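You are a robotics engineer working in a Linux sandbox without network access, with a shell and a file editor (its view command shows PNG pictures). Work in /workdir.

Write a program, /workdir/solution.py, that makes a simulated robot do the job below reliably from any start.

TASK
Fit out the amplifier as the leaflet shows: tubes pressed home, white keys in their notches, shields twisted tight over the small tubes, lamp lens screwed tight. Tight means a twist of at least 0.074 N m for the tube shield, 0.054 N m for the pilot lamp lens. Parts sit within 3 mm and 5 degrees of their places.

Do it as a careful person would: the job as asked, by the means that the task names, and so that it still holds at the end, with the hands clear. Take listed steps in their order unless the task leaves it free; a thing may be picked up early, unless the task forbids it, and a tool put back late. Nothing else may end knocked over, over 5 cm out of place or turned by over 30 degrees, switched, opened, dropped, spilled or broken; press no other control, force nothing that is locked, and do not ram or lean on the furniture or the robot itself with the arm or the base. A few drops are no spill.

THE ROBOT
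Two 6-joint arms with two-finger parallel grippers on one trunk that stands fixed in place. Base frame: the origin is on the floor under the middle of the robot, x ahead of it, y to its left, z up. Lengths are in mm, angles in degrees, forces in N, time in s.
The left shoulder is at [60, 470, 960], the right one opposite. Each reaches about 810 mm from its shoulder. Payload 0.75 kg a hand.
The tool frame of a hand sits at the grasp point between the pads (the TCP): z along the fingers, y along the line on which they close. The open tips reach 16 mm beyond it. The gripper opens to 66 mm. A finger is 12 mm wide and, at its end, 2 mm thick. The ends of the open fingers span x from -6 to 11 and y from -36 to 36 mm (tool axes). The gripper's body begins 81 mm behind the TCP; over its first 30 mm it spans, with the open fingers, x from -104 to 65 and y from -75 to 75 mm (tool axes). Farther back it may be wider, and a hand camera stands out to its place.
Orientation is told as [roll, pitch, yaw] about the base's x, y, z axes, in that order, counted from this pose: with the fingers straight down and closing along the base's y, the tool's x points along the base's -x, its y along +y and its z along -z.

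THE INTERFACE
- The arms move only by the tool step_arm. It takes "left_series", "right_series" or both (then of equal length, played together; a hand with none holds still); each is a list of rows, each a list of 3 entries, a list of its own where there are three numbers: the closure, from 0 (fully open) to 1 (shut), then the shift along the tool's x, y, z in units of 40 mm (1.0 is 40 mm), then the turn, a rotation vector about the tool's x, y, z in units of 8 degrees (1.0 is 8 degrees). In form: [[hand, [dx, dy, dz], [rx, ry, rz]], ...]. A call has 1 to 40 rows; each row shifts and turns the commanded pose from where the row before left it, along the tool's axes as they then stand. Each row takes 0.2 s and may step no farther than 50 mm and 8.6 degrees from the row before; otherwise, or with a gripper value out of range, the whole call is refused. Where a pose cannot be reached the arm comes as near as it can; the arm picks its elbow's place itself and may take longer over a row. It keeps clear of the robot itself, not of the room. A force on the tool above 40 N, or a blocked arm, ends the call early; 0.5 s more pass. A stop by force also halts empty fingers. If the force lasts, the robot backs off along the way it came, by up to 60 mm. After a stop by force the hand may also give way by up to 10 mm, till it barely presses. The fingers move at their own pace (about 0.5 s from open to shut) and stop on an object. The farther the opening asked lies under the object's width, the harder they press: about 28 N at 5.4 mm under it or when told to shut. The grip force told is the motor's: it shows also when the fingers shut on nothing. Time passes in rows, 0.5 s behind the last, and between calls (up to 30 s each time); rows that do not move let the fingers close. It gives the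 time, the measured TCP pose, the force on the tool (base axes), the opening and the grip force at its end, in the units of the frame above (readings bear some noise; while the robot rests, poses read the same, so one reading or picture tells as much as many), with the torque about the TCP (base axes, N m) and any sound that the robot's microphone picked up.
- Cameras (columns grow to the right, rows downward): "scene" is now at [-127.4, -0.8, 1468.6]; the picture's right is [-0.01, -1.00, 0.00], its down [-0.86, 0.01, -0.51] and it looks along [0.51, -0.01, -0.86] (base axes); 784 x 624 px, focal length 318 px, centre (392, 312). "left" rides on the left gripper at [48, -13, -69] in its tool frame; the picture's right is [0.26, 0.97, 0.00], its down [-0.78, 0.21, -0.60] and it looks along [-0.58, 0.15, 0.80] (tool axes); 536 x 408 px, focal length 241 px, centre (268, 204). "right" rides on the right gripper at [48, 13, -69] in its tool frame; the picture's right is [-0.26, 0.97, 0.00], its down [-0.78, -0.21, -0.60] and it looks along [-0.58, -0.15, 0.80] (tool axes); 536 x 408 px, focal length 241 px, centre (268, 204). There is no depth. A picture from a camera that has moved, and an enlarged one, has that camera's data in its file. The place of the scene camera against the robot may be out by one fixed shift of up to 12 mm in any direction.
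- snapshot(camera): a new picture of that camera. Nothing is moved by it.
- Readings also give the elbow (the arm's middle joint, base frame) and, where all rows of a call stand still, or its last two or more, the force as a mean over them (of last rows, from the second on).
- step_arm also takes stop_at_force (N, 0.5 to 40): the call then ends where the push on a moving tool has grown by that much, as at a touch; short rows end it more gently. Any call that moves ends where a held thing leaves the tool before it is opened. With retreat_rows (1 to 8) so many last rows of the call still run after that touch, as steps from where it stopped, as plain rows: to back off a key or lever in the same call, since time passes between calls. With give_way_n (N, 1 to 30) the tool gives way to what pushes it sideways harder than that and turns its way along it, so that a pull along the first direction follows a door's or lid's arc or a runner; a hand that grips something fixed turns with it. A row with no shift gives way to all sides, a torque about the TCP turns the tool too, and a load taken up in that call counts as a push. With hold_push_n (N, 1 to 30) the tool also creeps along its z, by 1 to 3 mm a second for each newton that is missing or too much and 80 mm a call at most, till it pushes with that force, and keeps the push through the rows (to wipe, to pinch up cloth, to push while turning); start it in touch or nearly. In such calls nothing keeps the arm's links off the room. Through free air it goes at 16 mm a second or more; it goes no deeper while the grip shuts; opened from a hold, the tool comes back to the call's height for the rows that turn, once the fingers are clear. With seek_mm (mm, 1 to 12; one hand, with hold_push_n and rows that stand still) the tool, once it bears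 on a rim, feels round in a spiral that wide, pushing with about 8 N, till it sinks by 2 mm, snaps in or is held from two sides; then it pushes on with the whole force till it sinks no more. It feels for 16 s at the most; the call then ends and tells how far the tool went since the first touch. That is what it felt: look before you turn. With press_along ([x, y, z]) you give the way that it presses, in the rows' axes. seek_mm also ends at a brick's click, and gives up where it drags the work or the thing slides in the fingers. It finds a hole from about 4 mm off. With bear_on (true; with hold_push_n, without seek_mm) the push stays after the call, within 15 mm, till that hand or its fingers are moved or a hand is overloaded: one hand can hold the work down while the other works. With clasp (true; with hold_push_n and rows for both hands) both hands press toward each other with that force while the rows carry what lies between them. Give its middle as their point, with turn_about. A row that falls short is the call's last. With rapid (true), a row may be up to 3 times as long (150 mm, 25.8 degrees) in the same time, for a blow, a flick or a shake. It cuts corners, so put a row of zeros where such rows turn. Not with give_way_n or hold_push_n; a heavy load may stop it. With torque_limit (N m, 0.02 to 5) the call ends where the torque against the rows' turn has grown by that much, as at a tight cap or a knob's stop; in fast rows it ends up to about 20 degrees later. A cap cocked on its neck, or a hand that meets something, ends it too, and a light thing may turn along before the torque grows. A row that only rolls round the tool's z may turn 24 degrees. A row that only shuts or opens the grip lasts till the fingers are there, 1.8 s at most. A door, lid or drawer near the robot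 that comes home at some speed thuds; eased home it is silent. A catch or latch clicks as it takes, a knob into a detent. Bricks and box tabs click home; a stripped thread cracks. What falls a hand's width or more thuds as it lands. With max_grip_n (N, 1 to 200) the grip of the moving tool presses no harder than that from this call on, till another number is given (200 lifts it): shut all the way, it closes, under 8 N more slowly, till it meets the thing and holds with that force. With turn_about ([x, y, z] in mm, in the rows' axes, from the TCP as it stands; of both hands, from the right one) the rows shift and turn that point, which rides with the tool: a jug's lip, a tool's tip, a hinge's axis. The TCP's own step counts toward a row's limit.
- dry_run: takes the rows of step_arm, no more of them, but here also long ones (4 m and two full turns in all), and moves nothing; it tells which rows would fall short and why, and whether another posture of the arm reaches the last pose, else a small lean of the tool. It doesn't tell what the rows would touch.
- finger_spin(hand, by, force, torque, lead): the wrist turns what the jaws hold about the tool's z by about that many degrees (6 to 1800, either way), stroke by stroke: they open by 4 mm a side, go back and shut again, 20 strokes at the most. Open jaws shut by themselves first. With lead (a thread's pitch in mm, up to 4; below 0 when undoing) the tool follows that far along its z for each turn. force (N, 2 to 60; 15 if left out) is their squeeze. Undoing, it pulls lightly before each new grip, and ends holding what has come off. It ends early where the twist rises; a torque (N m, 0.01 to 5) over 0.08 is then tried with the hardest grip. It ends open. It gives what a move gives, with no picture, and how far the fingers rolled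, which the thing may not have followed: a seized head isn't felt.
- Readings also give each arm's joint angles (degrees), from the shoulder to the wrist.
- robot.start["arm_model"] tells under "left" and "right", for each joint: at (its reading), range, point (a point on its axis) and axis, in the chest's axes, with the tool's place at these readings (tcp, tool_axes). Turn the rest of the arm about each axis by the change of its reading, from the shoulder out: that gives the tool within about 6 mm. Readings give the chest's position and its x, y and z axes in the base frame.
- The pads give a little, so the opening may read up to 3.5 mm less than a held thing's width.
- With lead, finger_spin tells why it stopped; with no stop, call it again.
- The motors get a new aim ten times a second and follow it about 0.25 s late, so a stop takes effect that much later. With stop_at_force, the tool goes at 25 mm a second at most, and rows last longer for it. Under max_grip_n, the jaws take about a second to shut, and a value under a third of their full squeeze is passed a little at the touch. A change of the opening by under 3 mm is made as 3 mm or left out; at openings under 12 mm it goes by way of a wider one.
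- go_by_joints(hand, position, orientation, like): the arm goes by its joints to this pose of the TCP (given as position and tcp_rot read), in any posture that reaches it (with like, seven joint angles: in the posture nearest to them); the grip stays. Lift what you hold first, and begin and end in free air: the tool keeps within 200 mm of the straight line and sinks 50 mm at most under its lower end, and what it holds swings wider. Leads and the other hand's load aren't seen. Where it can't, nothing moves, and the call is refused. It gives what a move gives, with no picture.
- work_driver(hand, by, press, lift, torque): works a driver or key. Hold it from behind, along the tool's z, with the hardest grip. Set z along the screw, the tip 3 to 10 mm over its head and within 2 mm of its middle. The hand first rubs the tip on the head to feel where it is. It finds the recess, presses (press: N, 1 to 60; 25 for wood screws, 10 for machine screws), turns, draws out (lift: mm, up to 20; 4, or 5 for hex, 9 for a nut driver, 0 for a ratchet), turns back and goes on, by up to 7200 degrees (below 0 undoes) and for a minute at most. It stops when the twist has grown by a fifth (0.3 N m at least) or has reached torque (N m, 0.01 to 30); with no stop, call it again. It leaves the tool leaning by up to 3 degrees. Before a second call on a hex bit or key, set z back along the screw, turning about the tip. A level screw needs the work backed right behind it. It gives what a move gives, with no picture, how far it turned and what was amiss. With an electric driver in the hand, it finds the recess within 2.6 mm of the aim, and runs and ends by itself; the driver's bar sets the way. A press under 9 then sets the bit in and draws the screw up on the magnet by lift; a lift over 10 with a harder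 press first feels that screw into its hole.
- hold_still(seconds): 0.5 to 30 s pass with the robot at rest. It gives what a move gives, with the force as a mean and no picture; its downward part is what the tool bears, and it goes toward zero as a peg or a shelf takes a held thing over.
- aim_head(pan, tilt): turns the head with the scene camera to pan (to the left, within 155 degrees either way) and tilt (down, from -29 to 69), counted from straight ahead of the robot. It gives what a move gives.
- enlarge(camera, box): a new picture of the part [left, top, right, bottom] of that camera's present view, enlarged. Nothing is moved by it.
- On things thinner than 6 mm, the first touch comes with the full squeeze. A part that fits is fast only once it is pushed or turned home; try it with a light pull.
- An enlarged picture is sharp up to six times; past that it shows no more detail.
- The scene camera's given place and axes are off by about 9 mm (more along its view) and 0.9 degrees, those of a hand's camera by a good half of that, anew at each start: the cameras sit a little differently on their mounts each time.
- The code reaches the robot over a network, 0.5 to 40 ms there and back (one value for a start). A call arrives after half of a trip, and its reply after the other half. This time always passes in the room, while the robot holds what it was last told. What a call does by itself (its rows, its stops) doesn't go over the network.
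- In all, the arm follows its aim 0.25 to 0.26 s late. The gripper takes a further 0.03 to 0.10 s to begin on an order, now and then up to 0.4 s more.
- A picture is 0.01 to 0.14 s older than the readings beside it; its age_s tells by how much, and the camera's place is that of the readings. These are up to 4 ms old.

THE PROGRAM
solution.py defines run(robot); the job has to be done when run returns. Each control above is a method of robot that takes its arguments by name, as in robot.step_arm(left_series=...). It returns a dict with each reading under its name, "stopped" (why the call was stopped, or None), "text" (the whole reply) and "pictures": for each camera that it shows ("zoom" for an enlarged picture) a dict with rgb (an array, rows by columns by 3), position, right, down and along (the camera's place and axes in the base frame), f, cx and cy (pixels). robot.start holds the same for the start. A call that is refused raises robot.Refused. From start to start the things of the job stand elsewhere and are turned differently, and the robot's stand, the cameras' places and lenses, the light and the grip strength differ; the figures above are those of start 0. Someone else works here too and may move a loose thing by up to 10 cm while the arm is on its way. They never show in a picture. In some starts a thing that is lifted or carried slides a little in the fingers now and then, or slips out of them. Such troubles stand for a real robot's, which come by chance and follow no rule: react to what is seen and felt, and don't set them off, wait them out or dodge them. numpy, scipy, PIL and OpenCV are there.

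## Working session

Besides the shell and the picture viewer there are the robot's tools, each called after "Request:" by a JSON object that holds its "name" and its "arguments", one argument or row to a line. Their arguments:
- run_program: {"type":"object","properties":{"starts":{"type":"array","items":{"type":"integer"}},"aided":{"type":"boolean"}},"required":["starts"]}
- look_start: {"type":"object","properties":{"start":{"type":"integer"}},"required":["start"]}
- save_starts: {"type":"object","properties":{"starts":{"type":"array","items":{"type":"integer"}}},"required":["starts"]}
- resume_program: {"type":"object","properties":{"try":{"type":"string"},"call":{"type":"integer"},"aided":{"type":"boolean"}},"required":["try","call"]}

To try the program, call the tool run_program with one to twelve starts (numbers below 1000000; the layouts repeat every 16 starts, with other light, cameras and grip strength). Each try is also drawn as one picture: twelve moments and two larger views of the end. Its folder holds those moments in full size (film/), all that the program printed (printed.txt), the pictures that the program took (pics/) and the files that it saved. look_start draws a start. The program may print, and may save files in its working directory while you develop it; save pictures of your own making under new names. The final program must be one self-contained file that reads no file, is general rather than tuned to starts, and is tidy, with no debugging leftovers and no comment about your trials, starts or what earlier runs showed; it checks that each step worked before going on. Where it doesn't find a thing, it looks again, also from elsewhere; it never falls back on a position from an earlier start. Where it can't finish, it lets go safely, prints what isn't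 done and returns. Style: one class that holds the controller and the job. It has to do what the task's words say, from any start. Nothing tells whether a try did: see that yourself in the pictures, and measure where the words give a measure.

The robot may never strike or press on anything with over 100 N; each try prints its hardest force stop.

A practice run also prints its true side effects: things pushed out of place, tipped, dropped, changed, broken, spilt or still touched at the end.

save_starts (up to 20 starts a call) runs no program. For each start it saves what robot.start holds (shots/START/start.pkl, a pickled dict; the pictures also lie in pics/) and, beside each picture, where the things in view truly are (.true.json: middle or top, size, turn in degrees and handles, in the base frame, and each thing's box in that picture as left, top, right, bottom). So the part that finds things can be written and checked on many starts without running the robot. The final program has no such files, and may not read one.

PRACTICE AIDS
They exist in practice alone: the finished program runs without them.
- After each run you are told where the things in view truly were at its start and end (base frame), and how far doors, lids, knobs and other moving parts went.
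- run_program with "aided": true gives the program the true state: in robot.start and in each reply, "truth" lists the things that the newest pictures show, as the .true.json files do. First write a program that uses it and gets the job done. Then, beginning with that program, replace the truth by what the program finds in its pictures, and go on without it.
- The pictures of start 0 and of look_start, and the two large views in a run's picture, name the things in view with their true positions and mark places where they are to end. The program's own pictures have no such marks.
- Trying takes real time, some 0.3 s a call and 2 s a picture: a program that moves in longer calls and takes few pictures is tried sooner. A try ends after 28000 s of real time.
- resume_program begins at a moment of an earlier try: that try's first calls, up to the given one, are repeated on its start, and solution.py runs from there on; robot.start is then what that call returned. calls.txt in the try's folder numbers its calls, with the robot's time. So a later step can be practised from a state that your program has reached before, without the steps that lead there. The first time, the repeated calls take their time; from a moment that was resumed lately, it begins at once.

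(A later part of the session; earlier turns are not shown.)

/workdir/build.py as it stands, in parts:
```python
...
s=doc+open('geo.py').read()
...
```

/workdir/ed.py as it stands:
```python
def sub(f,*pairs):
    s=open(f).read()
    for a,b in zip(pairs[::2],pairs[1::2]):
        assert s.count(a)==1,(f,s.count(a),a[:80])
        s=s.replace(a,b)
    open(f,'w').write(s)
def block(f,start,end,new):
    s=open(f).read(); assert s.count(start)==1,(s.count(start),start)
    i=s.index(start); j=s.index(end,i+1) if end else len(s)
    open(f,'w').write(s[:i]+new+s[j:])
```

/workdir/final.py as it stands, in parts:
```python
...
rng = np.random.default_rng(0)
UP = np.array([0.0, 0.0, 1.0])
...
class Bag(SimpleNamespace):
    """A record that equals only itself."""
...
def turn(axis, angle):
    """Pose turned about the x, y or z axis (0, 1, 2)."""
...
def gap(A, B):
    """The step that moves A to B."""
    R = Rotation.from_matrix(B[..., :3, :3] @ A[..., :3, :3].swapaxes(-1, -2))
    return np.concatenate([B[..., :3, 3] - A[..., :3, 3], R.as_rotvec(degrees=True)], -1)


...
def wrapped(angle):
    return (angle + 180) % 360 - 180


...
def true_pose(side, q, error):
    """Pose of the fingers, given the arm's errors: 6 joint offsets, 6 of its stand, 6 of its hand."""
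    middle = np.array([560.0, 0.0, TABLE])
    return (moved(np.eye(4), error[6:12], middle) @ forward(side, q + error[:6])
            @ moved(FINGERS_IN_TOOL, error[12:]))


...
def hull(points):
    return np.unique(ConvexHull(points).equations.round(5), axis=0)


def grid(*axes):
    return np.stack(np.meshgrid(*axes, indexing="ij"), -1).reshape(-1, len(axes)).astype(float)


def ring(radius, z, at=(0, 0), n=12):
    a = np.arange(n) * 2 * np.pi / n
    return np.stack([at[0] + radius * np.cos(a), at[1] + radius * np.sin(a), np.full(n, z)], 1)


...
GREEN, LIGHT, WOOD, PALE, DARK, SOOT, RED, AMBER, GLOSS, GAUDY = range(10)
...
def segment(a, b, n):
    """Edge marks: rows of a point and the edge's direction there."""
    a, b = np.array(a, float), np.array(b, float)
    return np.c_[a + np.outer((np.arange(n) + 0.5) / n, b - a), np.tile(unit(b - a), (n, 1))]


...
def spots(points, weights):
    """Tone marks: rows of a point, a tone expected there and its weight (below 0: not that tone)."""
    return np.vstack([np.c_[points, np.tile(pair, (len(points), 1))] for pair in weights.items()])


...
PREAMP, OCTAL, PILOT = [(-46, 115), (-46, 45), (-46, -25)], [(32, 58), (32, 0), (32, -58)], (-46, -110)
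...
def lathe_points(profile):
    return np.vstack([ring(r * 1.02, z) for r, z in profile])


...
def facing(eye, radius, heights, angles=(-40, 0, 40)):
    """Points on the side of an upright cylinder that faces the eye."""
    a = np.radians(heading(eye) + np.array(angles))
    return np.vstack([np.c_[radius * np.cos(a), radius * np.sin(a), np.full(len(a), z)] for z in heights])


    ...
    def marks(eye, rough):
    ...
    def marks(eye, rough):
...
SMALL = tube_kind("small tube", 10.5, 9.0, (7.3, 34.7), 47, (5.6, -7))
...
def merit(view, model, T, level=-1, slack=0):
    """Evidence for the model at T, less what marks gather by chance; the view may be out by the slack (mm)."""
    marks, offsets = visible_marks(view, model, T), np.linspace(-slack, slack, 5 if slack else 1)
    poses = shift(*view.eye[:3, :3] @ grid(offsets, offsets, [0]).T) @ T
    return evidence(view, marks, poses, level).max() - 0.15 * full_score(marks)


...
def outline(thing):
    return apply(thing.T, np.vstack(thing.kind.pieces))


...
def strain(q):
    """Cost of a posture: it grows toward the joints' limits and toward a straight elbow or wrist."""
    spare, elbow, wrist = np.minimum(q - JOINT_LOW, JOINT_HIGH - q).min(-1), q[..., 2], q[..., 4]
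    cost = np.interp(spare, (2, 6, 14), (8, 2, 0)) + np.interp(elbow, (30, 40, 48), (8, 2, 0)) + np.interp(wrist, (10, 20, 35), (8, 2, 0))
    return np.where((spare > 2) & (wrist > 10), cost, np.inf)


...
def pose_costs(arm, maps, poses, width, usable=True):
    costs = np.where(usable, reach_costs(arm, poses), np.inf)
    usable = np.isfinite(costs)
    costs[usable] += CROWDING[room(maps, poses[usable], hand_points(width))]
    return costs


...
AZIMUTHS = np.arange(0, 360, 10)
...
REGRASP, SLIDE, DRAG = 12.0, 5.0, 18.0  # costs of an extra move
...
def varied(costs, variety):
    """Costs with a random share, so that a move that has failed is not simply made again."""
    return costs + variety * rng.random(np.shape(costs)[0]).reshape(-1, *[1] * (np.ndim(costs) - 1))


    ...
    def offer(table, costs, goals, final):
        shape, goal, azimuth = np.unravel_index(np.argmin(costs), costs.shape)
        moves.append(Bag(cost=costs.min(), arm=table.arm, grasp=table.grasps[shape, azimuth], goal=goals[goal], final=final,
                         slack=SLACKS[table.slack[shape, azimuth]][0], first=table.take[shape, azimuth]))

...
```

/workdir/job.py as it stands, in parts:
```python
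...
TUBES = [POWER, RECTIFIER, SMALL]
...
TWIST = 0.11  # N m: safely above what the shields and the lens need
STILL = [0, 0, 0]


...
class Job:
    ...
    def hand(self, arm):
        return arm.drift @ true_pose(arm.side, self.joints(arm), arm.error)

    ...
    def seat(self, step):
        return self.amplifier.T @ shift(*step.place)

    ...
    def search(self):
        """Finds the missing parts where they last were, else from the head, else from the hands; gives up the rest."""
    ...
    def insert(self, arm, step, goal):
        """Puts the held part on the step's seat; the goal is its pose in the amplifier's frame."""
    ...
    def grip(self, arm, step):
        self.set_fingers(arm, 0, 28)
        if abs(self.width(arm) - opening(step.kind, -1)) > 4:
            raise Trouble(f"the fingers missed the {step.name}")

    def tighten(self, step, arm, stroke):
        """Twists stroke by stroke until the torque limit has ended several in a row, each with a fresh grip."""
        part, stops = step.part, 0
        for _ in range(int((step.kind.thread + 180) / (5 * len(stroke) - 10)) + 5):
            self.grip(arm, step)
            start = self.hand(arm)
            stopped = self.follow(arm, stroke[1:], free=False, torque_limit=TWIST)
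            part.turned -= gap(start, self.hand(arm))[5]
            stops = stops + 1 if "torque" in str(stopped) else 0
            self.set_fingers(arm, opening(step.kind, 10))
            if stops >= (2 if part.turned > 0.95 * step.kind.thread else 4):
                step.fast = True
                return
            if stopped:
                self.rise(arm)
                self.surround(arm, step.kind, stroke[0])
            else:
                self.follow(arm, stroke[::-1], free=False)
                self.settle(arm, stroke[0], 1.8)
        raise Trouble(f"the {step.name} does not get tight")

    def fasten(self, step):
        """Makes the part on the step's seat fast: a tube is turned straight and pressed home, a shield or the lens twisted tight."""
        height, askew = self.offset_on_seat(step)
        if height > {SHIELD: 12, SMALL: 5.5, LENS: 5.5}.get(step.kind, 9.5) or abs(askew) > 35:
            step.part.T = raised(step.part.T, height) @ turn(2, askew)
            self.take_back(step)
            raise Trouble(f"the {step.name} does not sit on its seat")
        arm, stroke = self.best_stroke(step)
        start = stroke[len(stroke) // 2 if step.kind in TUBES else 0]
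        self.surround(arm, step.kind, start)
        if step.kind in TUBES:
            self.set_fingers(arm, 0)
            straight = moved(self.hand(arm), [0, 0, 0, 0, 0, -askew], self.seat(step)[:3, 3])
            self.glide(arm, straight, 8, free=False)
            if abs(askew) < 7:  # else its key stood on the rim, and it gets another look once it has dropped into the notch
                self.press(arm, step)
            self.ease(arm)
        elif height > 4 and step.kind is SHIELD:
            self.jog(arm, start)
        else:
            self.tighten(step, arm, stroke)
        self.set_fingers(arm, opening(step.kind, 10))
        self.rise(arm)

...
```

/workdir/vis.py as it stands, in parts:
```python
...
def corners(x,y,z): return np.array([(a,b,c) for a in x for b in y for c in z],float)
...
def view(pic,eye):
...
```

Request:
{"name": "run_program", "arguments": {
  "starts": [0],
  "aided": true
}}

```text
start 0: the program ran to its end; ended at 3 s after 4 calls; force stops 0; side effects: none; picture: runs/062_start0/film.png
truly, at the start (base frame, mm): amplifier chassis middle [520.0, -65.0, 801.0], turned -90.0 degrees; power tube middle [529.0, 350.0, 793.0], turned -44.0 degrees; power tube middle [537.0, 284.0, 793.0], turned -139.0 degrees; rectifier tube middle [430.0, 400.0, 755.0], turned 128.0 degrees; small glass tube middle [427.0, 336.0, 750.0], turned 78.0 degrees; small glass tube middle [366.0, 184.0, 751.0], turned -176.0 degrees; small glass tube middle [435.0, 248.0, 750.0], turned 168.0 degrees; tube shield middle [584.0, -271.0, 757.0], turned -18.0 degrees; tube shield middle [420.0, -572.0, 754.0], turned 67.0 degrees; tube shield middle [557.0, -393.0, 763.0], turned -175.0 degrees; pilot lamp lens middle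 [586.0, -309.0, 749.0], turned 128.0 degrees; tube holder middle [510.0, 279.0, 749.0], turned -84.0 degrees; yellow plug middle [621.0, -516.0, 751.0], turned 0.0 degrees; yellow plug middle [661.0, -516.0, 751.0], turned 0.0 degrees
truly, at the end (base frame, mm): amplifier chassis middle [520.0, -65.0, 801.0], turned -90.0 degrees; power tube middle [529.0, 350.0, 793.0], turned -44.0 degrees; power tube middle [537.0, 284.0, 793.0], turned -139.0 degrees; rectifier tube middle [430.0, 400.0, 755.0], turned 128.0 degrees; small glass tube middle [427.0, 336.0, 750.0], turned 78.0 degrees; small glass tube middle [366.0, 184.0, 751.0], turned -176.0 degrees; small glass tube middle [435.0, 248.0, 750.0], turned 168.0 degrees; tube shield middle [584.0, -271.0, 757.0], turned -18.0 degrees; tube shield middle [420.0, -572.0, 754.0], turned 67.0 degrees; tube shield middle [557.0, -393.0, 763.0], turned -175.0 degrees; pilot lamp lens middle [586.0, -309.0, 749.0], turned 128.0 degrees; tube holder middle [510.0, 279.0, 749.0], turned -84.0 degrees; red plug middle [621.0, 386.0, 751.0], turned 0.0 degrees; yellow plug middle [621.0, -516.0, 751.0], turned 0.0 degrees; red plug middle [661.0, 386.0, 751.0], turned 0.0 degrees; red patch lead middle [642.0, 280.0, 748.0]
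```

View /workdir/runs/062_start0/leaflet.png

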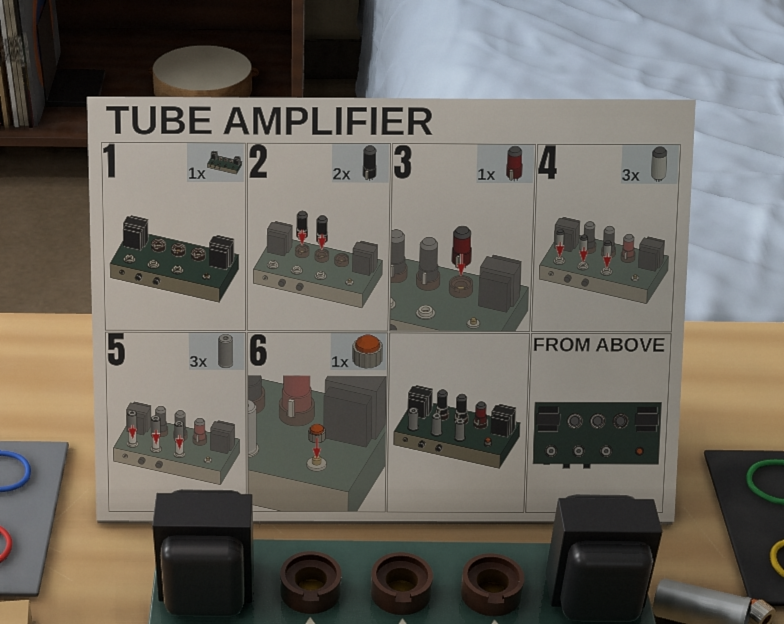

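```bash
cd /workdir && cat runs/0[3-6]*/printed.txt | grep -o "heard: .*" | sort | uniq -c; ./py - <<'E'
import re,glob,collections
H=collections.Counter(); n=0; early=[]
for f in sorted(glob.glob('runs/05[0-6]_start*/printed.txt')+glob.glob('runs/061_start*/printed.txt')):
    cur=None;stop=False
    for l in open(f):
        if '] tighten' in l: cur=[]; name=l.split('tighten')[1].strip()
        elif cur is not None and 'torque grew' in l: stop=True
        elif cur is not None and ' stroke ' in l:
            m=re.search(r'\] +(-?\d+) F',l); cur.append((-int(m.group(1)),stop)); stop=False
        elif cur is not None and 'turned' in l:
            n+=1; H[cur[-1][0]//5*5]+=1
            if any(s for a,s in cur[:-2]): early.append((f[5:16],name,' '.join(f"{a}{'*'*s}" for a,s in cur)))
            cur=None
print(n,sorted(H.items()))
for e in early: print(*e)
E
```

```text
     13 heard: pop
    320 heard: snap
      1 heard: thud
92 [(0, 56), (5, 11), (10, 9), (15, 9), (20, 4), (25, 2), (50, 1)]
056_start60 pilot lamp lens right 120 tilt10 120 120 120 120 120 120 120 120 118* 119 3* 8*
061_start67 tube shield 3 left 80 tilt40 47* 28* 3* 19*
```

```bash
cd /workdir && ./py - <<'E'
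from ed import *
sub('job.py','''        """Twists stroke by stroke until the torque limit has ended several in a row, each with a fresh grip."""''',
'''        """Twists stroke by stroke until the torque limit ends one, and then ends the next at once in spite of a fresh grip."""''',
'''            part.turned -= gap(start, self.hand(arm))[5]
            stops = stops + 1 if "torque" in str(stopped) else 0
''','''            angle = -gap(start, self.hand(arm))[5]
            part.turned += angle
            stops = 0 if "torque" not in str(stopped) else stops + 1 if angle < 27 else 1
''')
E
cat build.py; ./py build.py; wc -l final.py; head -30 final.py; ./py - <<'E'
import ast,re,collections
src=open('/workdir/final.py').read(); t=ast.parse(src)
words=collections.Counter(re.findall(r'[A-Za-z_]\w*',src))
for n in ast.walk(t):
    if isinstance(n,(ast.FunctionDef,ast.ClassDef)) and words[n.name]<2: print('unused def',n.name)
    if isinstance(n,ast.FunctionDef):
        loads={m.id for m in ast.walk(n) if isinstance(m,ast.Name) and isinstance(m.ctx,ast.Load)}
        stores={m.id for m in ast.walk(n) if isinstance(m,ast.Name) and isinstance(m.ctx,ast.Store)}|{a.arg for a in n.args.args}
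        u=stores-loads-{'_','self'}
        if u: print(n.name,'unused',u)
for n in t.body:
    if isinstance(n,ast.Assign):
        for m in ast.walk(n):
            if isinstance(m,ast.Name) and isinstance(m.ctx,ast.Store) and words[m.id]<2: print('unused const',m.id)
print('longest',max(map(len,src.split('\n'))),sum(len(l)>140 for l in src.split('\n')))
print([l for l in src.split('\n') if re.search(r'print\(|open\(|truth|start \d|pickle|sleep',l)])
E
```

```text
import re
doc='"""Fits out the tube amplifier: finds the parts with the cameras, presses the tubes home, twists the shields and the lamp lens tight."""\n'
s=doc+open('geo.py').read()
for f in ('parts','plan','job'): s+='\n\n'+re.sub(r'^from \w+ import \*\n\n','',open(f+'.py').read())
open('final.py','w').write(s)
1882 final.py
"""Fits out the tube amplifier: finds the parts with the cameras, presses the tubes home, twists the shields and the lamp lens tight."""
import re
from contextlib import suppress
from types import SimpleNamespace

import cv2
import numpy as np
from scipy.optimize import least_squares
from scipy.spatial import ConvexHull
from scipy.spatial.transform import Rotation

rng = np.random.default_rng(0)
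UP = np.array([0.0, 0.0, 1.0])
TABLE = 740.0


class Bag(SimpleNamespace):
    """A record that equals only itself."""
    __eq__, __ne__, __hash__ = object.__eq__, object.__ne__, object.__hash__


# ---------------------------------------------------------------- poses (mm, degrees)


def unit(v):
    return v / np.maximum(np.linalg.norm(v, axis=-1, keepdims=True), 1e-9)


def pose(R, p):
    T = np.zeros(np.broadcast_shapes(np.shape(R)[:-2], np.shape(p)[:-1]) + (4, 4))
unused def __init__
enter_shield unused {'attempt'}
enter_lens unused {'attempt'}
longest 147 8
['        print("Trouble:", trouble)', '        print("Not done: " + ", ".join(self.undone()) if self.undone() else "The amplifier is fitted out.")']
```

```bash
cd /workdir && awk 'length>136 {print FILENAME":"FNR": "$0}' geo.py parts.py plan.py job.py; head -3 build.py
```

```text
geo.py:380:     tones = np.vstack([spots(top, {GREEN: 0.2}), spots(np.r_[grid((-88, 88), along, [0]), grid(across, (-168, 168), [0])], {GREEN: -0.2}),
parts.py:72:         edges += [segment(p + UP * (pins[1] + 1), p + UP * (0 if foot else 5), 5) for p in facing(eye, pins[0] - 1, [0], (-60, -25, 0, 25, 60))]
parts.py:121:     return part_kind(marks, [hull(lathe_points(p)) for p in (collar, jewel)], name="lens", pieces=[lathe_points(collar[1:3] + jewel[2:])],
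parts.py:292:     return hull(np.r_[outline(part), 0.75 * outline(part) + 0.25 * view.eye[:3, 3]]) - [0, 0, 0, np.interp(view.eye[2, 3], (1000, 1400), (1.5, 4))]
parts.py:311:         fine, rough = (np.mean(np.sort([merit(view, model, T, slack=1.2) for view in views])[len(views) > 2:]) for model in (kind, kind.rough))
plan.py:69:     cost = np.interp(spare, (2, 6, 14), (8, 2, 0)) + np.interp(elbow, (30, 40, 48), (8, 2, 0)) + np.interp(wrist, (10, 20, 35), (8, 2, 0))
plan.py:106:     return poses, (index[:, 0] + index[:, 1] * (index[:, 1] + 1) + np.interp(tilt, (50, 70, 100), (0, 1, 5)) + endwise + cut_off)[:, None]
plan.py:174:             ends.take = pose_costs(t.arm, maps, part.T @ ends.grasps, 66, np.abs(wrapped(AZIMUTHS)) <= 60) + skew + (10 if kind is SMALL else 25)
plan.py:176:             offer(ends, varied(ends.take, variety)[:, None] + (lay.T + REGRASP + from_lying)[..., None] + 4 * skew, beds @ turn(2, -under), False)
plan.py:265:                 best = Bag(cost=total.min(), arm=arm, stroke=part.T @ turn(2, -np.arange(0, 10 * length + 1, 5)) @ kind.grasps[shape, first])
plan.py:270:     """The arm's best clear, steep view of the target that differs from the earlier ones (camera places); from the side (a heading) if given."""
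plan.py:291:             poses = true_pose(arm.side, np.vstack([np.linspace(a, b, n) for a, b, n in zip(corners, corners[1:], (15, 70, 15))]), arm.error)
job.py:46:             step = min((s for s in self.steps if s.kind in TUBES), key=lambda s: np.linalg.norm(hands - self.seat(s)[:2, 3], axis=1).min())
job.py:281:         for swivel, tilt, roll, height in ((0, 15, 0, 150), (-20, 30, 90, 150), (35, 45, 180, 140), (-35, 45, 180, 140), (-50, 55, 180, 170)):
job.py:525:         return max(spots, key=lambda spot: min([110, *(np.linalg.norm(spot - other) for other in others)]) + self.variety * rng.random())
import re
doc='"""Fits out the tube amplifier: finds the parts with the cameras, presses the tubes home, twists the shields and the lamp lens tight."""\n'
s=doc+open('geo.py').read()
```

```bash
cd /workdir && cp final.py tmp/final_before.py && ./py - <<'E'
from ed import *
sub('geo.py',"""    tones = np.vstack([spots(top, {GREEN: 0.2}), spots(np.r_[grid((-88, 88), along, [0]), grid(across, (-168, 168), [0])], {GREEN: -0.2}),
                       spots(ring(7, 4, PILOT), {GREEN: -0.3})] + [spots(ring(9, 9.2, p), {LIGHT: 0.5}) for p in PREAMP]
""","""    around = np.r_[grid((-88, 88), along, [0]), grid(across, (-168, 168), [0])]
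    tones = np.vstack([spots(top, {GREEN: 0.2}), spots(around, {GREEN: -0.2}), spots(ring(7, 4, PILOT), {GREEN: -0.3})]
                      + [spots(ring(9, 9.2, p), {LIGHT: 0.5}) for p in PREAMP]
""")
sub('parts.py',"""        edges += [segment(p + UP * (pins[1] + 1), p + UP * (0 if foot else 5), 5) for p in facing(eye, pins[0] - 1, [0], (-60, -25, 0, 25, 60))]
""","""        roots = facing(eye, pins[0] - 1, [0], (-60, -25, 0, 25, 60))
        edges += [segment(p + UP * (pins[1] + 1), p + UP * (0 if foot else 5), 5) for p in roots]
""",
"""name="lens", pieces=[lathe_points(collar[1:3] + jewel[2:])],
                     radius=9.3, girth=9.3, low=0, top=18, keyed=False, thread=1080, entry=10)""",
"""name="lens", radius=9.3, girth=9.3, low=0, top=18,
                     pieces=[lathe_points(collar[1:3] + jewel[2:])], keyed=False, thread=1080, entry=10)""",
"""    return hull(np.r_[outline(part), 0.75 * outline(part) + 0.25 * view.eye[:3, 3]]) - [0, 0, 0, np.interp(view.eye[2, 3], (1000, 1400), (1.5, 4))]
""","""    margin = np.interp(view.eye[2, 3], (1000, 1400), (1.5, 4))
    return hull(np.r_[outline(part), 0.75 * outline(part) + 0.25 * view.eye[:3, 3]]) - [0, 0, 0, margin]
""",
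"""        fine, rough = (np.mean(np.sort([merit(view, model, T, slack=1.2) for view in views])[len(views) > 2:]) for model in (kind, kind.rough))
""","""        merits = [sorted(merit(view, model, T, slack=1.2) for view in views) for model in (kind, kind.rough)]
        fine, rough = np.array(merits)[:, int(len(views) > 2):].mean(1)  # the worst of three or more views is left out
""")
sub('plan.py',"""    cost = np.interp(spare, (2, 6, 14), (8, 2, 0)) + np.interp(elbow, (30, 40, 48), (8, 2, 0)) + np.interp(wrist, (10, 20, 35), (8, 2, 0))
""","""    cost = sum(np.interp(angle, marks, (8, 2, 0)) for angle, marks in ((spare, (2, 6, 14)), (elbow, (30, 40, 48)), (wrist, (10, 20, 35))))
""",
"""    return poses, (index[:, 0] + index[:, 1] * (index[:, 1] + 1) + np.interp(tilt, (50, 70, 100), (0, 1, 5)) + endwise + cut_off)[:, None]
""","""    rank = index[:, 0] + index[:, 1] * (index[:, 1] + 1)
    return poses, (rank + np.interp(tilt, (50, 70, 100), (0, 1, 5)) + endwise + cut_off)[:, None]
""",
"""            ends.take = pose_costs(t.arm, maps, part.T @ ends.grasps, 66, np.abs(wrapped(AZIMUTHS)) <= 60) + skew + (10 if kind is SMALL else 25)
""","""            risk = skew + (10 if kind is SMALL else 25)
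            ends.take = pose_costs(t.arm, maps, part.T @ ends.grasps, 66, np.abs(wrapped(AZIMUTHS)) <= 60) + risk
""",
"""            offer(ends, varied(ends.take, variety)[:, None] + (lay.T + REGRASP + from_lying)[..., None] + 4 * skew, beds @ turn(2, -under), False)
""","""            costs = varied(ends.take, variety)[:, None] + (lay.T + REGRASP + from_lying)[..., None] + 4 * skew
            offer(ends, costs, beds @ turn(2, -under), False)
""",
"""                best = Bag(cost=total.min(), arm=arm, stroke=part.T @ turn(2, -np.arange(0, 10 * length + 1, 5)) @ kind.grasps[shape, first])
""","""                stroke = part.T @ turn(2, -np.arange(0, 10 * length + 1, 5)) @ kind.grasps[shape, first]
                best = Bag(cost=total.min(), arm=arm, stroke=stroke)
""",
'''"""The arm's best clear, steep view of the target that differs from the earlier ones (camera places); from the side (a heading) if given."""''',
'''"""The arm's best clear, steep view of the target, away from the earlier camera places; from the side (a heading) if given."""''',
"""            poses = true_pose(arm.side, np.vstack([np.linspace(a, b, n) for a, b, n in zip(corners, corners[1:], (15, 70, 15))]), arm.error)
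""","""            path = np.vstack([np.linspace(a, b, n) for a, b, n in zip(corners, corners[1:], (15, 70, 15))])
            poses = true_pose(arm.side, path, arm.error)
""",
"""    cost = sum(np.interp(angle, marks, (8, 2, 0)) for angle, marks in ((spare, (2, 6, 14)), (elbow, (30, 40, 48)), (wrist, (10, 20, 35))))
""","""    cost = sum(np.interp(*scale, (8, 2, 0)) for scale in ((spare, (2, 6, 14)), (elbow, (30, 40, 48)), (wrist, (10, 20, 35))))
""")
sub('job.py',"""            step = min((s for s in self.steps if s.kind in TUBES), key=lambda s: np.linalg.norm(hands - self.seat(s)[:2, 3], axis=1).min())
            step.fast = sound == "snap"
""","""            tubes = [step for step in self.steps if step.kind in TUBES]
            nearest = min(tubes, key=lambda step: np.linalg.norm(hands - self.seat(step)[:2, 3], axis=1).min())
            nearest.fast = sound == "snap"
""",
"""        for swivel, tilt, roll, height in ((0, 15, 0, 150), (-20, 30, 90, 150), (35, 45, 180, 140), (-35, 45, 180, 140), (-50, 55, 180, 170)):
""","""        for swivel, tilt, roll, height in CALIBRATION_VIEWS:
""",
"""STILL = [0, 0, 0]
""","""CALIBRATION_VIEWS = (0, 15, 0, 150), (-20, 30, 90, 150), (35, 45, 180, 140), (-35, 45, 180, 140), (-50, 55, 180, 170)
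STILL = [0, 0, 0]
""",
"""        return max(spots, key=lambda spot: min([110, *(np.linalg.norm(spot - other) for other in others)]) + self.variety * rng.random())
""","""        clearances = np.array([min([110, *(np.linalg.norm(spot - other) for other in others)]) for spot in spots])
        return spots[np.argmax(varied(clearances, self.variety))]
""",
"""            if abs(askew) < 7:  # else its key stood on the rim, and it gets another look once it has dropped into the notch
""","""            if abs(askew) < 7:
""",
'''a tube is turned straight and pressed home, a shield or the lens twisted tight."""
''','''a tube is turned straight and pressed home, a shield or the lens twisted tight.

        A tube whose key stands on the socket's rim is only turned, and gets another look before it is pressed."""
''')
sub('build.py',"""tight.\"\"\"\\n'""","""tight.\"\"\"\\n\\n'""", "finds the parts with the cameras, presses the tubes home, twists the shields and the lamp lens tight","finds the parts, presses the tubes home, twists the shields and the lamp lens tight")
E
./py build.py; awk 'length>136' final.py | wc -l; ./py - <<'E'
import sys; sys.path.insert(0,'/workdir'); sys.path.insert(0,'/workdir/tmp')
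import numpy as np, final as A, final_before as B
e=np.array([-200,30,200.])
for n in ('POWER','RECTIFIER','SMALL','SHIELD','LENS','AMPLIFIER'):
    a,b=getattr(A,n),getattr(B,n)
    print(n,all(np.allclose(x,y) for x,y in zip(a.marks(e),b.marks(e))),hasattr(a,'grasp_costs') and np.allclose(a.grasp_costs,b.grasp_costs))
q=np.random.uniform(-100,100,(1000,6)); print(np.allclose(A.strain(q),B.strain(q)))
E
grep -n "^class \|^def run" final.py; cp final.py solution.py; md5sum solution.py
```

```text
0
POWER True True
RECTIFIER True True
SMALL True True
SHIELD True True
LENS True True
AMPLIFIER True False
True
18:class Bag(SimpleNamespace):
1058:class Trouble(Exception):
1062:class Job:
1896:def run(robot):
88c0e4d63249f433ee124b75c71b4fbb  solution.py
```

Request:
{"name": "run_program", "arguments": {
  "starts": [72,73,74,76,77,78,79,102]
}}

```text
start 72: the program ran to its end; ended at 1430 s after 974 calls; force stops 0; side effects: none; picture: runs/063_start72/film.png
truly, at the start (base frame, mm): amplifier chassis middle [624.0, -66.0, 801.0], turned -90.0 degrees; power tube middle [627.0, 317.0, 793.0], turned -49.0 degrees; power tube middle [629.0, 250.0, 793.0], turned -144.0 degrees; rectifier tube middle [630.0, 178.0, 787.0], turned -64.0 degrees; small glass tube middle [568.0, 317.0, 779.0], turned -89.0 degrees; small glass tube middle [570.0, 247.0, 779.0], turned -89.0 degrees; small glass tube middle [526.0, 181.0, 750.0], turned 73.0 degrees; tube shield middle [565.0, -351.0, 763.0], turned 107.0 degrees; tube shield middle [611.0, -380.0, 763.0], turned 75.0 degrees; tube shield middle [443.0, -409.0, 754.0], turned -175.0 degrees; pilot lamp lens middle [591.0, -444.0, 749.0], turned -76.0 degrees
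truly, at the end (base frame, mm): amplifier chassis middle [624.0, -66.0, 801.0], turned -90.0 degrees; power tube middle [660.0, -8.0, 841.0], turned -89.0 degrees; power tube middle [660.0, -66.0, 841.0], turned -90.0 degrees; rectifier tube middle [660.0, -124.0, 835.0], turned -89.0 degrees; small glass tube middle [584.0, -91.0, 824.0], turned 98.0 degrees; tube shield middle [584.0, -21.0, 827.0], turned 69.0 degrees; tube shield middle [584.0, -91.0, 827.0], turned 107.0 degrees; tube shield middle [584.0, 49.0, 827.0], turned 112.0 degrees; pilot lamp lens middle [584.0, -176.0, 808.0], turned 167.0 degrees
The amplifier is fitted out.

start 73: the program ran to its end; ended at 1314 s after 866 calls; force stops 0; side effects: none; picture: runs/063_start73/film.png
truly, at the start (base frame, mm): amplifier chassis middle [520.0, -15.0, 801.0], turned -90.0 degrees; power tube middle [524.0, 380.0, 793.0], turned -47.0 degrees; power tube middle [527.0, 313.0, 793.0], turned -142.0 degrees; rectifier tube middle [529.0, 241.0, 787.0], turned -62.0 degrees; small glass tube middle [389.0, 288.0, 750.0], turned -23.0 degrees; small glass tube middle [468.0, 309.0, 779.0], turned -87.0 degrees; small glass tube middle [418.0, 412.0, 750.0], turned 79.0 degrees; tube shield middle [591.0, -253.0, 753.0], turned -15.0 degrees; tube shield middle [478.0, -283.0, 763.0], turned 79.0 degrees; tube shield middle [443.0, -355.0, 762.0], turned -57.0 degrees; pilot lamp lens middle [487.0, -374.0, 758.0], turned 33.0 degrees; shield board middle [505.0, -305.0, 744.0], turned -90.0 degrees; tube holder middle [500.0, 310.0, 749.0], turned -87.0 degrees
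truly, at the end (base frame, mm): amplifier chassis middle [520.0, -15.0, 801.0], turned -90.0 degrees; power tube middle [556.0, -15.0, 841.0], turned -89.0 degrees; power tube middle [556.0, 43.0, 841.0], turned -90.0 degrees; rectifier tube middle [556.0, -73.0, 835.0], turned -90.0 degrees; small glass tube middle [480.0, -40.0, 824.0], turned 170.0 degrees; tube shield middle [480.0, -40.0, 827.0], turned 176.0 degrees; tube shield middle [480.0, 30.0, 827.0], turned 30.0 degrees; tube shield middle [480.0, 100.0, 827.0], turned 171.0 degrees; pilot lamp lens middle [480.0, -125.0, 808.0], turned 33.0 degrees
The amplifier is fitted out.

start 74: the program ran to its end; ended at 1365 s after 920 calls; force stops 0; side effects: none; picture: runs/063_start74/film.png
truly, at the start (base frame, mm): amplifier chassis middle [520.0, -15.0, 801.0], turned -90.0 degrees; power tube middle [488.0, 431.0, 754.0], turned 93.0 degrees; power tube middle [532.0, 296.0, 793.0], turned -145.0 degrees; rectifier tube middle [531.0, 224.0, 787.0], turned -65.0 degrees; small glass tube middle [557.0, 411.0, 750.0], turned -91.0 degrees; small glass tube middle [433.0, 181.0, 750.0], turned -17.0 degrees; small glass tube middle [473.0, 225.0, 779.0], turned -90.0 degrees; tube shield middle [578.0, -249.0, 753.0], turned 0.0 degrees; tube shield middle [477.0, -208.0, 760.0], turned 53.0 degrees; tube shield middle [452.0, -495.0, 754.0], turned -109.0 degrees; pilot lamp lens middle [450.0, -286.0, 758.0], turned -139.0 degrees; shield board middle [505.0, -305.0, 744.0], turned -90.0 degrees; tube holder middle [505.0, 295.0, 749.0], turned -90.0 degrees
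truly, at the end (base frame, mm): amplifier chassis middle [520.0, -15.0, 801.0], turned -90.0 degrees; power tube middle [556.0, -15.0, 841.0], turned -89.0 degrees; power tube middle [556.0, 43.0, 841.0], turned -90.0 degrees; rectifier tube middle [556.0, -73.0, 835.0], turned -89.0 degrees; tube shield middle [480.0, -40.0, 827.0], turned 112.0 degrees; tube shield middle [480.0, 30.0, 827.0], turned 150.0 degrees; tube shield middle [480.0, 100.0, 827.0], turned -161.0 degrees; pilot lamp lens middle [480.0, -125.0, 808.0], turned 122.0 degrees
The amplifier is fitted out.

start 76: the program ran to its end; ended at 1568 s after 1055 calls; force stops 0; side effects: none; picture: runs/063_start76/film.png
truly, at the start (base frame, mm): amplifier chassis middle [530.0, -10.0, 801.0], turned -92.0 degrees; power tube middle [465.0, 422.0, 755.0], turned -90.0 degrees; power tube middle [529.0, 303.0, 793.0], turned -143.0 degrees; rectifier tube middle [530.0, 231.0, 787.0], turned -63.0 degrees; small glass tube middle [468.0, 370.0, 779.0], turned -88.0 degrees; small glass tube middle [470.0, 300.0, 779.0], turned -88.0 degrees; small glass tube middle [472.0, 230.0, 779.0], turned -88.0 degrees; tube shield middle [439.0, -310.0, 763.0], turned 60.0 degrees; tube shield middle [515.0, -385.0, 763.0], turned 73.0 degrees; tube shield middle [494.0, -269.0, 763.0], turned -170.0 degrees; pilot lamp lens middle [431.0, -239.0, 749.0], turned -132.0 degrees; tube holder middle [502.0, 301.0, 749.0], turned -88.0 degrees; shield board middle [495.0, -324.0, 744.0], turned -102.0 degrees
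truly, at the end (base frame, mm): amplifier chassis middle [529.0, -10.0, 801.0], turned -92.0 degrees; power tube middle [565.0, -11.0, 841.0], turned -92.0 degrees; power tube middle [567.0, 47.0, 841.0], turned -90.0 degrees; rectifier tube middle [563.0, -69.0, 835.0], turned -90.0 degrees; small glass tube middle [493.0, 106.0, 824.0], turned -89.0 degrees; small glass tube middle [491.0, 36.0, 824.0], turned -88.0 degrees; tube shield middle [493.0, 106.0, 827.0], turned 119.0 degrees; tube shield middle [491.0, 36.0, 827.0], turned 92.0 degrees; tube shield middle [488.0, -34.0, 827.0], turned 75.0 degrees; pilot lamp lens middle [486.0, -119.0, 808.0], turned 108.0 degrees
The amplifier is fitted out.

start 77: the program ran to its end; ended at 1716 s after 1145 calls; force stops 0; side effects: none; picture: runs/063_start77/film.png
truly, at the start (base frame, mm): amplifier chassis middle [520.0, -15.0, 801.0], turned -90.0 degrees; power tube middle [463.0, 428.0, 755.0], turned 96.0 degrees; power tube middle [583.0, 316.0, 756.0], turned -176.0 degrees; rectifier tube middle [531.0, 224.0, 787.0], turned -65.0 degrees; small glass tube middle [432.0, 190.0, 750.0], turned 23.0 degrees; small glass tube middle [433.0, 326.0, 750.0], turned 6.0 degrees; small glass tube middle [422.0, 271.0, 750.0], turned 134.0 degrees; tube shield middle [468.0, -353.0, 763.0], turned -180.0 degrees; tube shield middle [459.0, -241.0, 762.0], turned 65.0 degrees; tube shield middle [572.0, -462.0, 754.0], turned -39.0 degrees; pilot lamp lens middle [529.0, -259.0, 758.0], turned 85.0 degrees
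truly, at the end (base frame, mm): amplifier chassis middle [520.0, -15.0, 801.0], turned -90.0 degrees; power tube middle [556.0, 43.0, 841.0], turned -90.0 degrees; power tube middle [556.0, -15.0, 841.0], turned -89.0 degrees; rectifier tube middle [556.0, -73.0, 835.0], turned -89.0 degrees; small glass tube middle [480.0, -40.0, 824.0], turned 126.0 degrees; small glass tube middle [480.0, 30.0, 824.0], turned -49.0 degrees; small glass tube middle [480.0, 100.0, 824.0], turned -165.0 degrees; tube shield middle [480.0, 30.0, 827.0], turned 100.0 degrees; tube shield middle [480.0, 100.0, 827.0], turned 29.0 degrees; tube shield middle [480.0, -40.0, 827.0], turned 108.0 degrees; pilot lamp lens middle [480.0, -125.0, 808.0], turned 71.0 degrees
The amplifier is fitted out.

start 78: the program ran to its end; ended at 1589 s after 1059 calls; force stops 0; side effects: none; picture: runs/063_start78/film.png
truly, at the start (base frame, mm): amplifier chassis middle [529.0, -54.0, 801.0], turned -92.0 degrees; power tube middle [440.0, 366.0, 755.0], turned 93.0 degrees; power tube middle [532.0, 246.0, 793.0], turned -145.0 degrees; rectifier tube middle [531.0, 174.0, 787.0], turned -65.0 degrees; small glass tube middle [473.0, 315.0, 779.0], turned -90.0 degrees; small glass tube middle [421.0, 221.0, 750.0], turned 159.0 degrees; small glass tube middle [473.0, 175.0, 779.0], turned -90.0 degrees; tube shield middle [515.0, -389.0, 762.0], turned -146.0 degrees; tube shield middle [431.0, -386.0, 762.0], turned -69.0 degrees; tube shield middle [406.0, -288.0, 754.0], turned 177.0 degrees; pilot lamp lens middle [580.0, -361.0, 749.0], turned 3.0 degrees; shield board middle [492.0, -323.0, 744.0], turned -93.0 degrees; tube holder middle [505.0, 245.0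, 749.0], turned -90.0 degrees; yellow patch lead middle [641.0, -410.0, 748.0]
truly, at the end (base frame, mm): amplifier chassis middle [529.0, -54.0, 801.0], turned -92.0 degrees; power tube middle [565.0, -55.0, 841.0], turned -91.0 degrees; power tube middle [567.0, 3.0, 841.0], turned -91.0 degrees; rectifier tube middle [563.0, -113.0, 835.0], turned -92.0 degrees; small glass tube middle [488.0, -78.0, 824.0], turned 112.0 degrees; tube shield middle [493.0, 62.0, 827.0], turned 122.0 degrees; tube shield middle [490.0, -8.0, 827.0], turned 91.0 degrees; tube shield middle [488.0, -78.0, 827.0], turned 141.0 degrees; pilot lamp lens middle [485.0, -163.0, 808.0], turned -13.0 degrees
The amplifier is fitted out.

start 79: the program ran to its end; ended at 1625 s after 1116 calls; force stops 0; side effects: none; picture: runs/063_start79/film.png
truly, at the start (base frame, mm): amplifier chassis middle [570.0, 35.0, 801.0], turned -90.0 degrees; power tube middle [523.0, 518.0, 754.0], turned 180.0 degrees; power tube middle [582.0, 346.0, 793.0], turned -145.0 degrees; rectifier tube middle [638.0, 238.0, 755.0], turned -22.0 degrees; small glass tube middle [607.0, 528.0, 751.0], turned 91.0 degrees; small glass tube middle [510.0, 213.0, 750.0], turned -90.0 degrees; small glass tube middle [456.0, 308.0, 750.0], turned -144.0 degrees; tube shield middle [483.0, -264.0, 761.0], turned -144.0 degrees; tube shield middle [491.0, -322.0, 762.0], turned -36.0 degrees; tube shield middle [546.0, -259.0, 763.0], turned 158.0 degrees; pilot lamp lens middle [505.0, -213.0, 758.0], turned -59.0 degrees; tube holder middle [555.0, 345.0, 749.0], turned -90.0 degrees; shield board middle [548.0, -266.0, 744.0], turned -91.0 degrees
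truly, at the end (base frame, mm): amplifier chassis middle [570.0, 35.0, 801.0], turned -90.0 degrees; power tube middle [606.0, 35.0, 841.0], turned -90.0 degrees; power tube middle [606.0, 93.0, 841.0], turned -91.0 degrees; rectifier tube middle [606.0, -23.0, 835.0], turned -91.0 degrees; tube shield middle [530.0, 80.0, 827.0], turned 98.0 degrees; tube shield middle [530.0, 150.0, 827.0], turned -158.0 degrees; tube shield middle [530.0, 10.0, 827.0], turned -36.0 degrees; pilot lamp lens middle [530.0, -75.0, 808.0], turned -171.0 degrees
Trouble: the small tube is no longer where it was
The amplifier is fitted out.

start 102: the program ran to its end; ended at 1732 s after 1185 calls; force stops 0; side effects: none; picture: runs/063_start102/film.png
truly, at the start (base frame, mm): amplifier chassis middle [570.0, -65.0, 801.0], turned -90.0 degrees; power tube middle [581.0, 314.0, 793.0], turned -50.0 degrees; power tube middle [582.0, 247.0, 793.0], turned -145.0 degrees; rectifier tube middle [561.0, 116.0, 755.0], turned -96.0 degrees; small glass tube middle [475.0, 225.0, 750.0], turned 158.0 degrees; small glass tube middle [633.0, 145.0, 750.0], turned -111.0 degrees; small glass tube middle [478.0, 172.0, 750.0], turned -100.0 degrees; tube shield middle [537.0, -418.0, 763.0], turned 65.0 degrees; tube shield middle [509.0, -258.0, 760.0], turned 40.0 degrees; tube shield middle [626.0, -391.0, 761.0], turned -101.0 degrees; pilot lamp lens middle [538.0, -384.0, 758.0], turned -173.0 degrees; shield board middle [555.0, -355.0, 744.0], turned -90.0 degrees
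truly, at the end (base frame, mm): amplifier chassis middle [570.0, -65.0, 801.0], turned -90.0 degrees; power tube middle [606.0, -65.0, 841.0], turned -90.0 degrees; power tube middle [606.0, -7.0, 841.0], turned -90.0 degrees; rectifier tube middle [606.0, -123.0, 835.0], turned -89.0 degrees; small glass tube middle [530.0, 50.0, 824.0], turned 166.0 degrees; small glass tube middle [530.0, -90.0, 824.0], turned -142.0 degrees; small glass tube middle [530.0, -20.0, 824.0], turned 151.0 degrees; tube shield middle [530.0, -20.0, 827.0], turned 46.0 degrees; tube shield middle [530.0, -90.0, 827.0], turned 129.0 degrees; tube shield middle [530.0, 50.0, 827.0], turned 78.0 degrees; pilot lamp lens middle [529.0, -175.0, 808.0], turned -146.0 degrees
Trouble: there is no way to grasp the small tube
Trouble: the pilot lamp lens does not go onto its seat
The amplifier is fitted out.
```

```bash
cd /workdir && ls runs/063_start102 | head; ls runs/063_start102/pics | wc -l; ls runs/063_start102/film; sed -n '1,3p;300,304p' runs/063_start102/calls.txt | cut -c1-260; for s in 72 73 74 76 77 78 79 102; do echo $s $(grep -o -i "snap\b\|pop\b\|thud\|crack\|left the tool" runs/063_start$s/calls.txt | sort | uniq -c); done
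```

```text
calls.txt
film
film.png
pics
printed.txt
solution.py
310
00_0s.png
01_41s.png
02_103s.png
03_172s.png
04_287s.png
05_448s.png
06_615s.png
07_782s.png
08_941s.png
09_1155s.png
10_1421s.png
11_1732s.png
1 1.0 s go_by_joints
2 2.0 s hold_still
3 3.7 s go_by_joints
300 412.8 s enlarge
301 414.5 s step_arm
302 415.4 s go_by_joints
303 416.6 s go_by_joints
304 417.9 s go_by_joints
72
73
74
76
77
78
79
102
```

View /workdir/runs/063_start102/film.png

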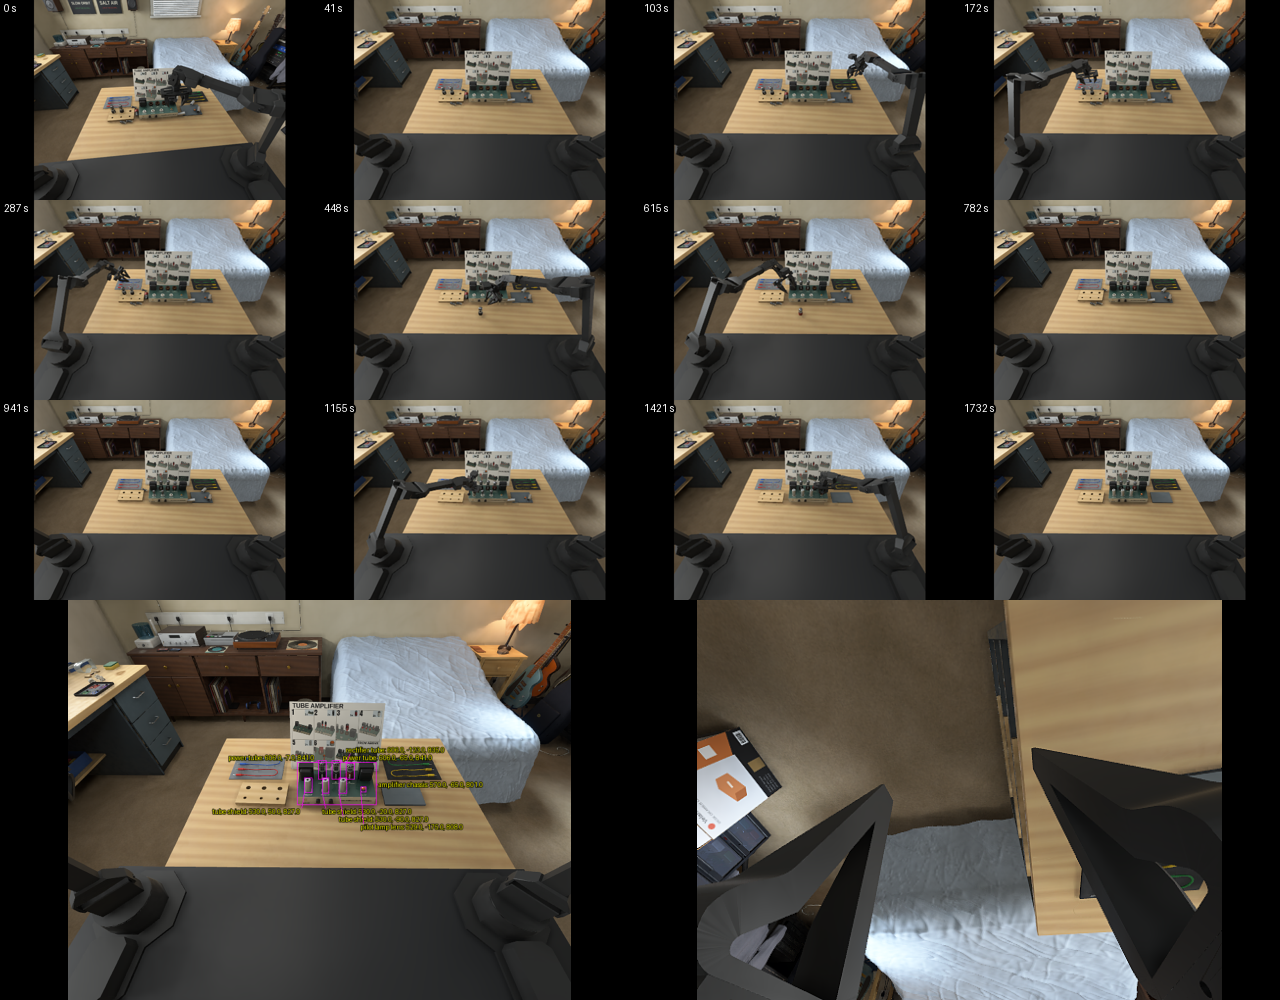

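```bash
cd /workdir && cat m.py; ls runs/063_start102/pics | grep png | tail -42 | tr '\n' ' '; echo; ls runs/063_start74/pics | grep png | tail -50 | tr '\n' ' '; awk '$2>1380 && $2<1600' runs/063_start102/calls.txt | awk '{printf "%s:%s:%s ", $1,$2,substr($4,1,2)}' | cut -c1-2500
```

```text
import sys,cv2,glob,numpy as np
# usage: m.py cols width patterns...
cols,w=int(sys.argv[1]),int(sys.argv[2]); fs=[f for p in sys.argv[3:] for f in sorted(glob.glob(p))]
ims=[]
for f in fs:
    im=cv2.imread(f); im=cv2.resize(im,(w,int(im.shape[0]*w/im.shape[1])),interpolation=cv2.INTER_AREA); cv2.putText(im,f.split('/')[-1][:14],(3,14),0,.45,(0,255,255),1); ims.append(im)
h=max(i.shape[0] for i in ims); ims=[np.pad(i,((0,h-i.shape[0]),(0,0),(0,0))) for i in ims]; ims+=[ims[0]*0]*(-len(ims)%cols)
cv2.imwrite('/workdir/tmp/m.png',np.vstack([np.hstack(ims[i:i+cols]) for i in range(0,len(ims),cols)]))
626_zoom.png 634_zoom.png 639_zoom.png 647_zoom.png 653_zoom.png 655_zoom.png 671_zoom.png 673_zoom.png 695_zoom.png 697_zoom.png 709_zoom.png 711_zoom.png 728_scene.png 729_zoom.png 730_zoom.png 735_zoom.png 742_zoom.png 746_zoom.png 748_zoom.png 757_scene.png 758_zoom.png 759_zoom.png 764_zoom.png 771_zoom.png 775_zoom.png 777_zoom.png 792_zoom.png 794_zoom.png 814_zoom.png 816_zoom.png 829_zoom.png 831_zoom.png 855_zoom.png 899_zoom.png 901_zoom.png 911_zoom.png 913_zoom.png 931_zoom.png 965_zoom.png 968_zoom.png 985_zoom.png 987_zoom.png 
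437_zoom.png 439_zoom.png 451_zoom.png 453_zoom.png 463_zoom.png 490_zoom.png 499_zoom.png 501_zoom.png 507_zoom.png 509_zoom.png 527_zoom.png 529_zoom.png 543_zoom.png 545_zoom.png 562_zoom.png 564_zoom.png 572_scene.png 573_zoom.png 574_zoom.png 578_zoom.png 586_zoom.png 591_zoom.png 593_zoom.png 606_zoom.png 608_zoom.png 627_zoom.png 629_zoom.png 640_zoom.png 642_zoom.png 665_zoom.png 705_zoom.png 707_zoom.png 718_zoom.png 720_zoom.png 745_zoom.png 792_zoom.png 794_zoom.png 805_zoom.png 807_zoom.png 824_zoom.png 858_zoom.png 860_zoom.png 872_zoom.png 874_zoom.png 879_zoom.png 885_zoom.png 963_zoom.png 967_zoom.png 972_zoom.png 976_zoom.png 983:1380.3:go 984:1381.5:go 985:1382.8:go 986:1383.6:go 987:1384.6:ho 988:1384.7:en 989:1386.3:st 990:1386.3:en 991:1387.5:st 992:1388.7:st 993:1389.8:st 994:1392.4:st 995:1393.5:st 996:1395.7:st 997:1397.1:go 998:1398.2:ho 999:1398.2:en 1000:1400.3:st 1001:1400.4:en 1002:1401.9:st 1003:1403.0:st 1004:1404.2:st 1005:1405.3:st 1006:1406.4:st 1007:1407.6:st 1008:1409.8:st 1009:1410.7:st 1010:1419.9:st 1011:1421.0:st 1012:1421.0:en 1013:1423.4:st 1014:1424.4:go 1015:1425.5:ho 1016:1425.5:en 1017:1427.5:st 1018:1427.5:en 1019:1429.0:st 1020:1431.0:st 1021:1431.9:st 1022:1437.9:st 1023:1439.0:st 1024:1439.0:en 1025:1441.4:st 1026:1442.5:go 1027:1443.5:ho 1028:1443.6:en 1029:1445.5:st 1030:1445.6:en 1031:1447.2:st 1032:1448.3:st 1033:1450.2:st 1034:1451.2:st 1035:1461.9:st 1036:1463.0:st 1037:1463.0:en 1038:1465.5:st 1039:1467.6:st 1040:1469.3:go 1041:1470.3:ho 1042:1470.3:sn 1043:1472.2:st 1044:1474.6:st 1045:1476.2:st 1046:1478.1:st 1047:1480.2:st 1048:1481.3:st 1049:1483.5:st 1050:1485.1:go 1051:1486.5:go 1052:1488.0:go 1053:1489.0:ho 1054:1489.0:sn 1055:1489.1:en 1056:1489.1:en 1057:1493.3:st 1058:1495.0:go 1059:1496.6:go 1060:1497.6:ho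 1061:1497.6:en 1062:1499.1:st 1063:1500.6:go 1064:1501.9:go 1065:1503.3:go 1066:1504.3:ho 1067:1504.3:en 1068:1508.5:st 1069:1510.5:go 1070:1512.3:go 1071:1513.3:ho 1072:1514.9:go 1073:1516.3:go 1074:1517.8:go 1075:1518.8:ho 1076:1518.8:en 1077:1520.5:st 1078:1520.5:en 1079:1521.7:st 1080:1522.8:st 1081:1524.2:st 1082:1525.3:st 1083:1526.4:st 1084:1529.0:st 1085:1530.1:st 1086:1532.3:st 1087:1533.8:go 1088:1534.9:ho 1089:1534.9:en 1090:1536.8:st 1091:1536.9:en 1092:1538.4:st 1093:1539.5:st 1094:1540.7:st 1095:1541.8:st 1096:1543.0:st 1097:1544.1:st 1098:1546.2:st 1099:1547.2:st 1100:1548.3:st 1101:1548.3:en 1102:1549.7:st 1103:1551.8:st 1104:1553.5:st 1105:1554.4:go 1106:1555.4:ho 1107:1555.4:en 1108:1557.1:st 1109:1558.5:go 1110:1559.6:ho 1111:1561.1:st 1112:1562.2:st 1113:1563.5:st 1114:1566.4:st 1115:1567.5:st 1116:1573.7:st 1117:1574.6:st 1118:1580.8:st 1119:1581.9:st 1120:1587.6:st 1121:1588.8:st 1122:1594.7:st 1123:1595.8:st 
```

```bash
cd /workdir && P=runs/063_start102/pics; ls $P | grep "^10.*png" | tr '\n' ' '; ./py m.py 4 400 $(ls $P/10[0-4]*_*.png $P/10[6-9]*zoom.png $P/11[01]*zoom.png | head -20)
```

```text
1010_zoom.png 101_zoom.png 1045_zoom.png 1047_zoom.png 1056_zoom.png 1058_zoom.png 1070_zoom.png 1074_zoom.png 1076_zoom.png 1082_zoom.png 1086_zoom.png 1088_zoom.png 1095_zoom.png 
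```

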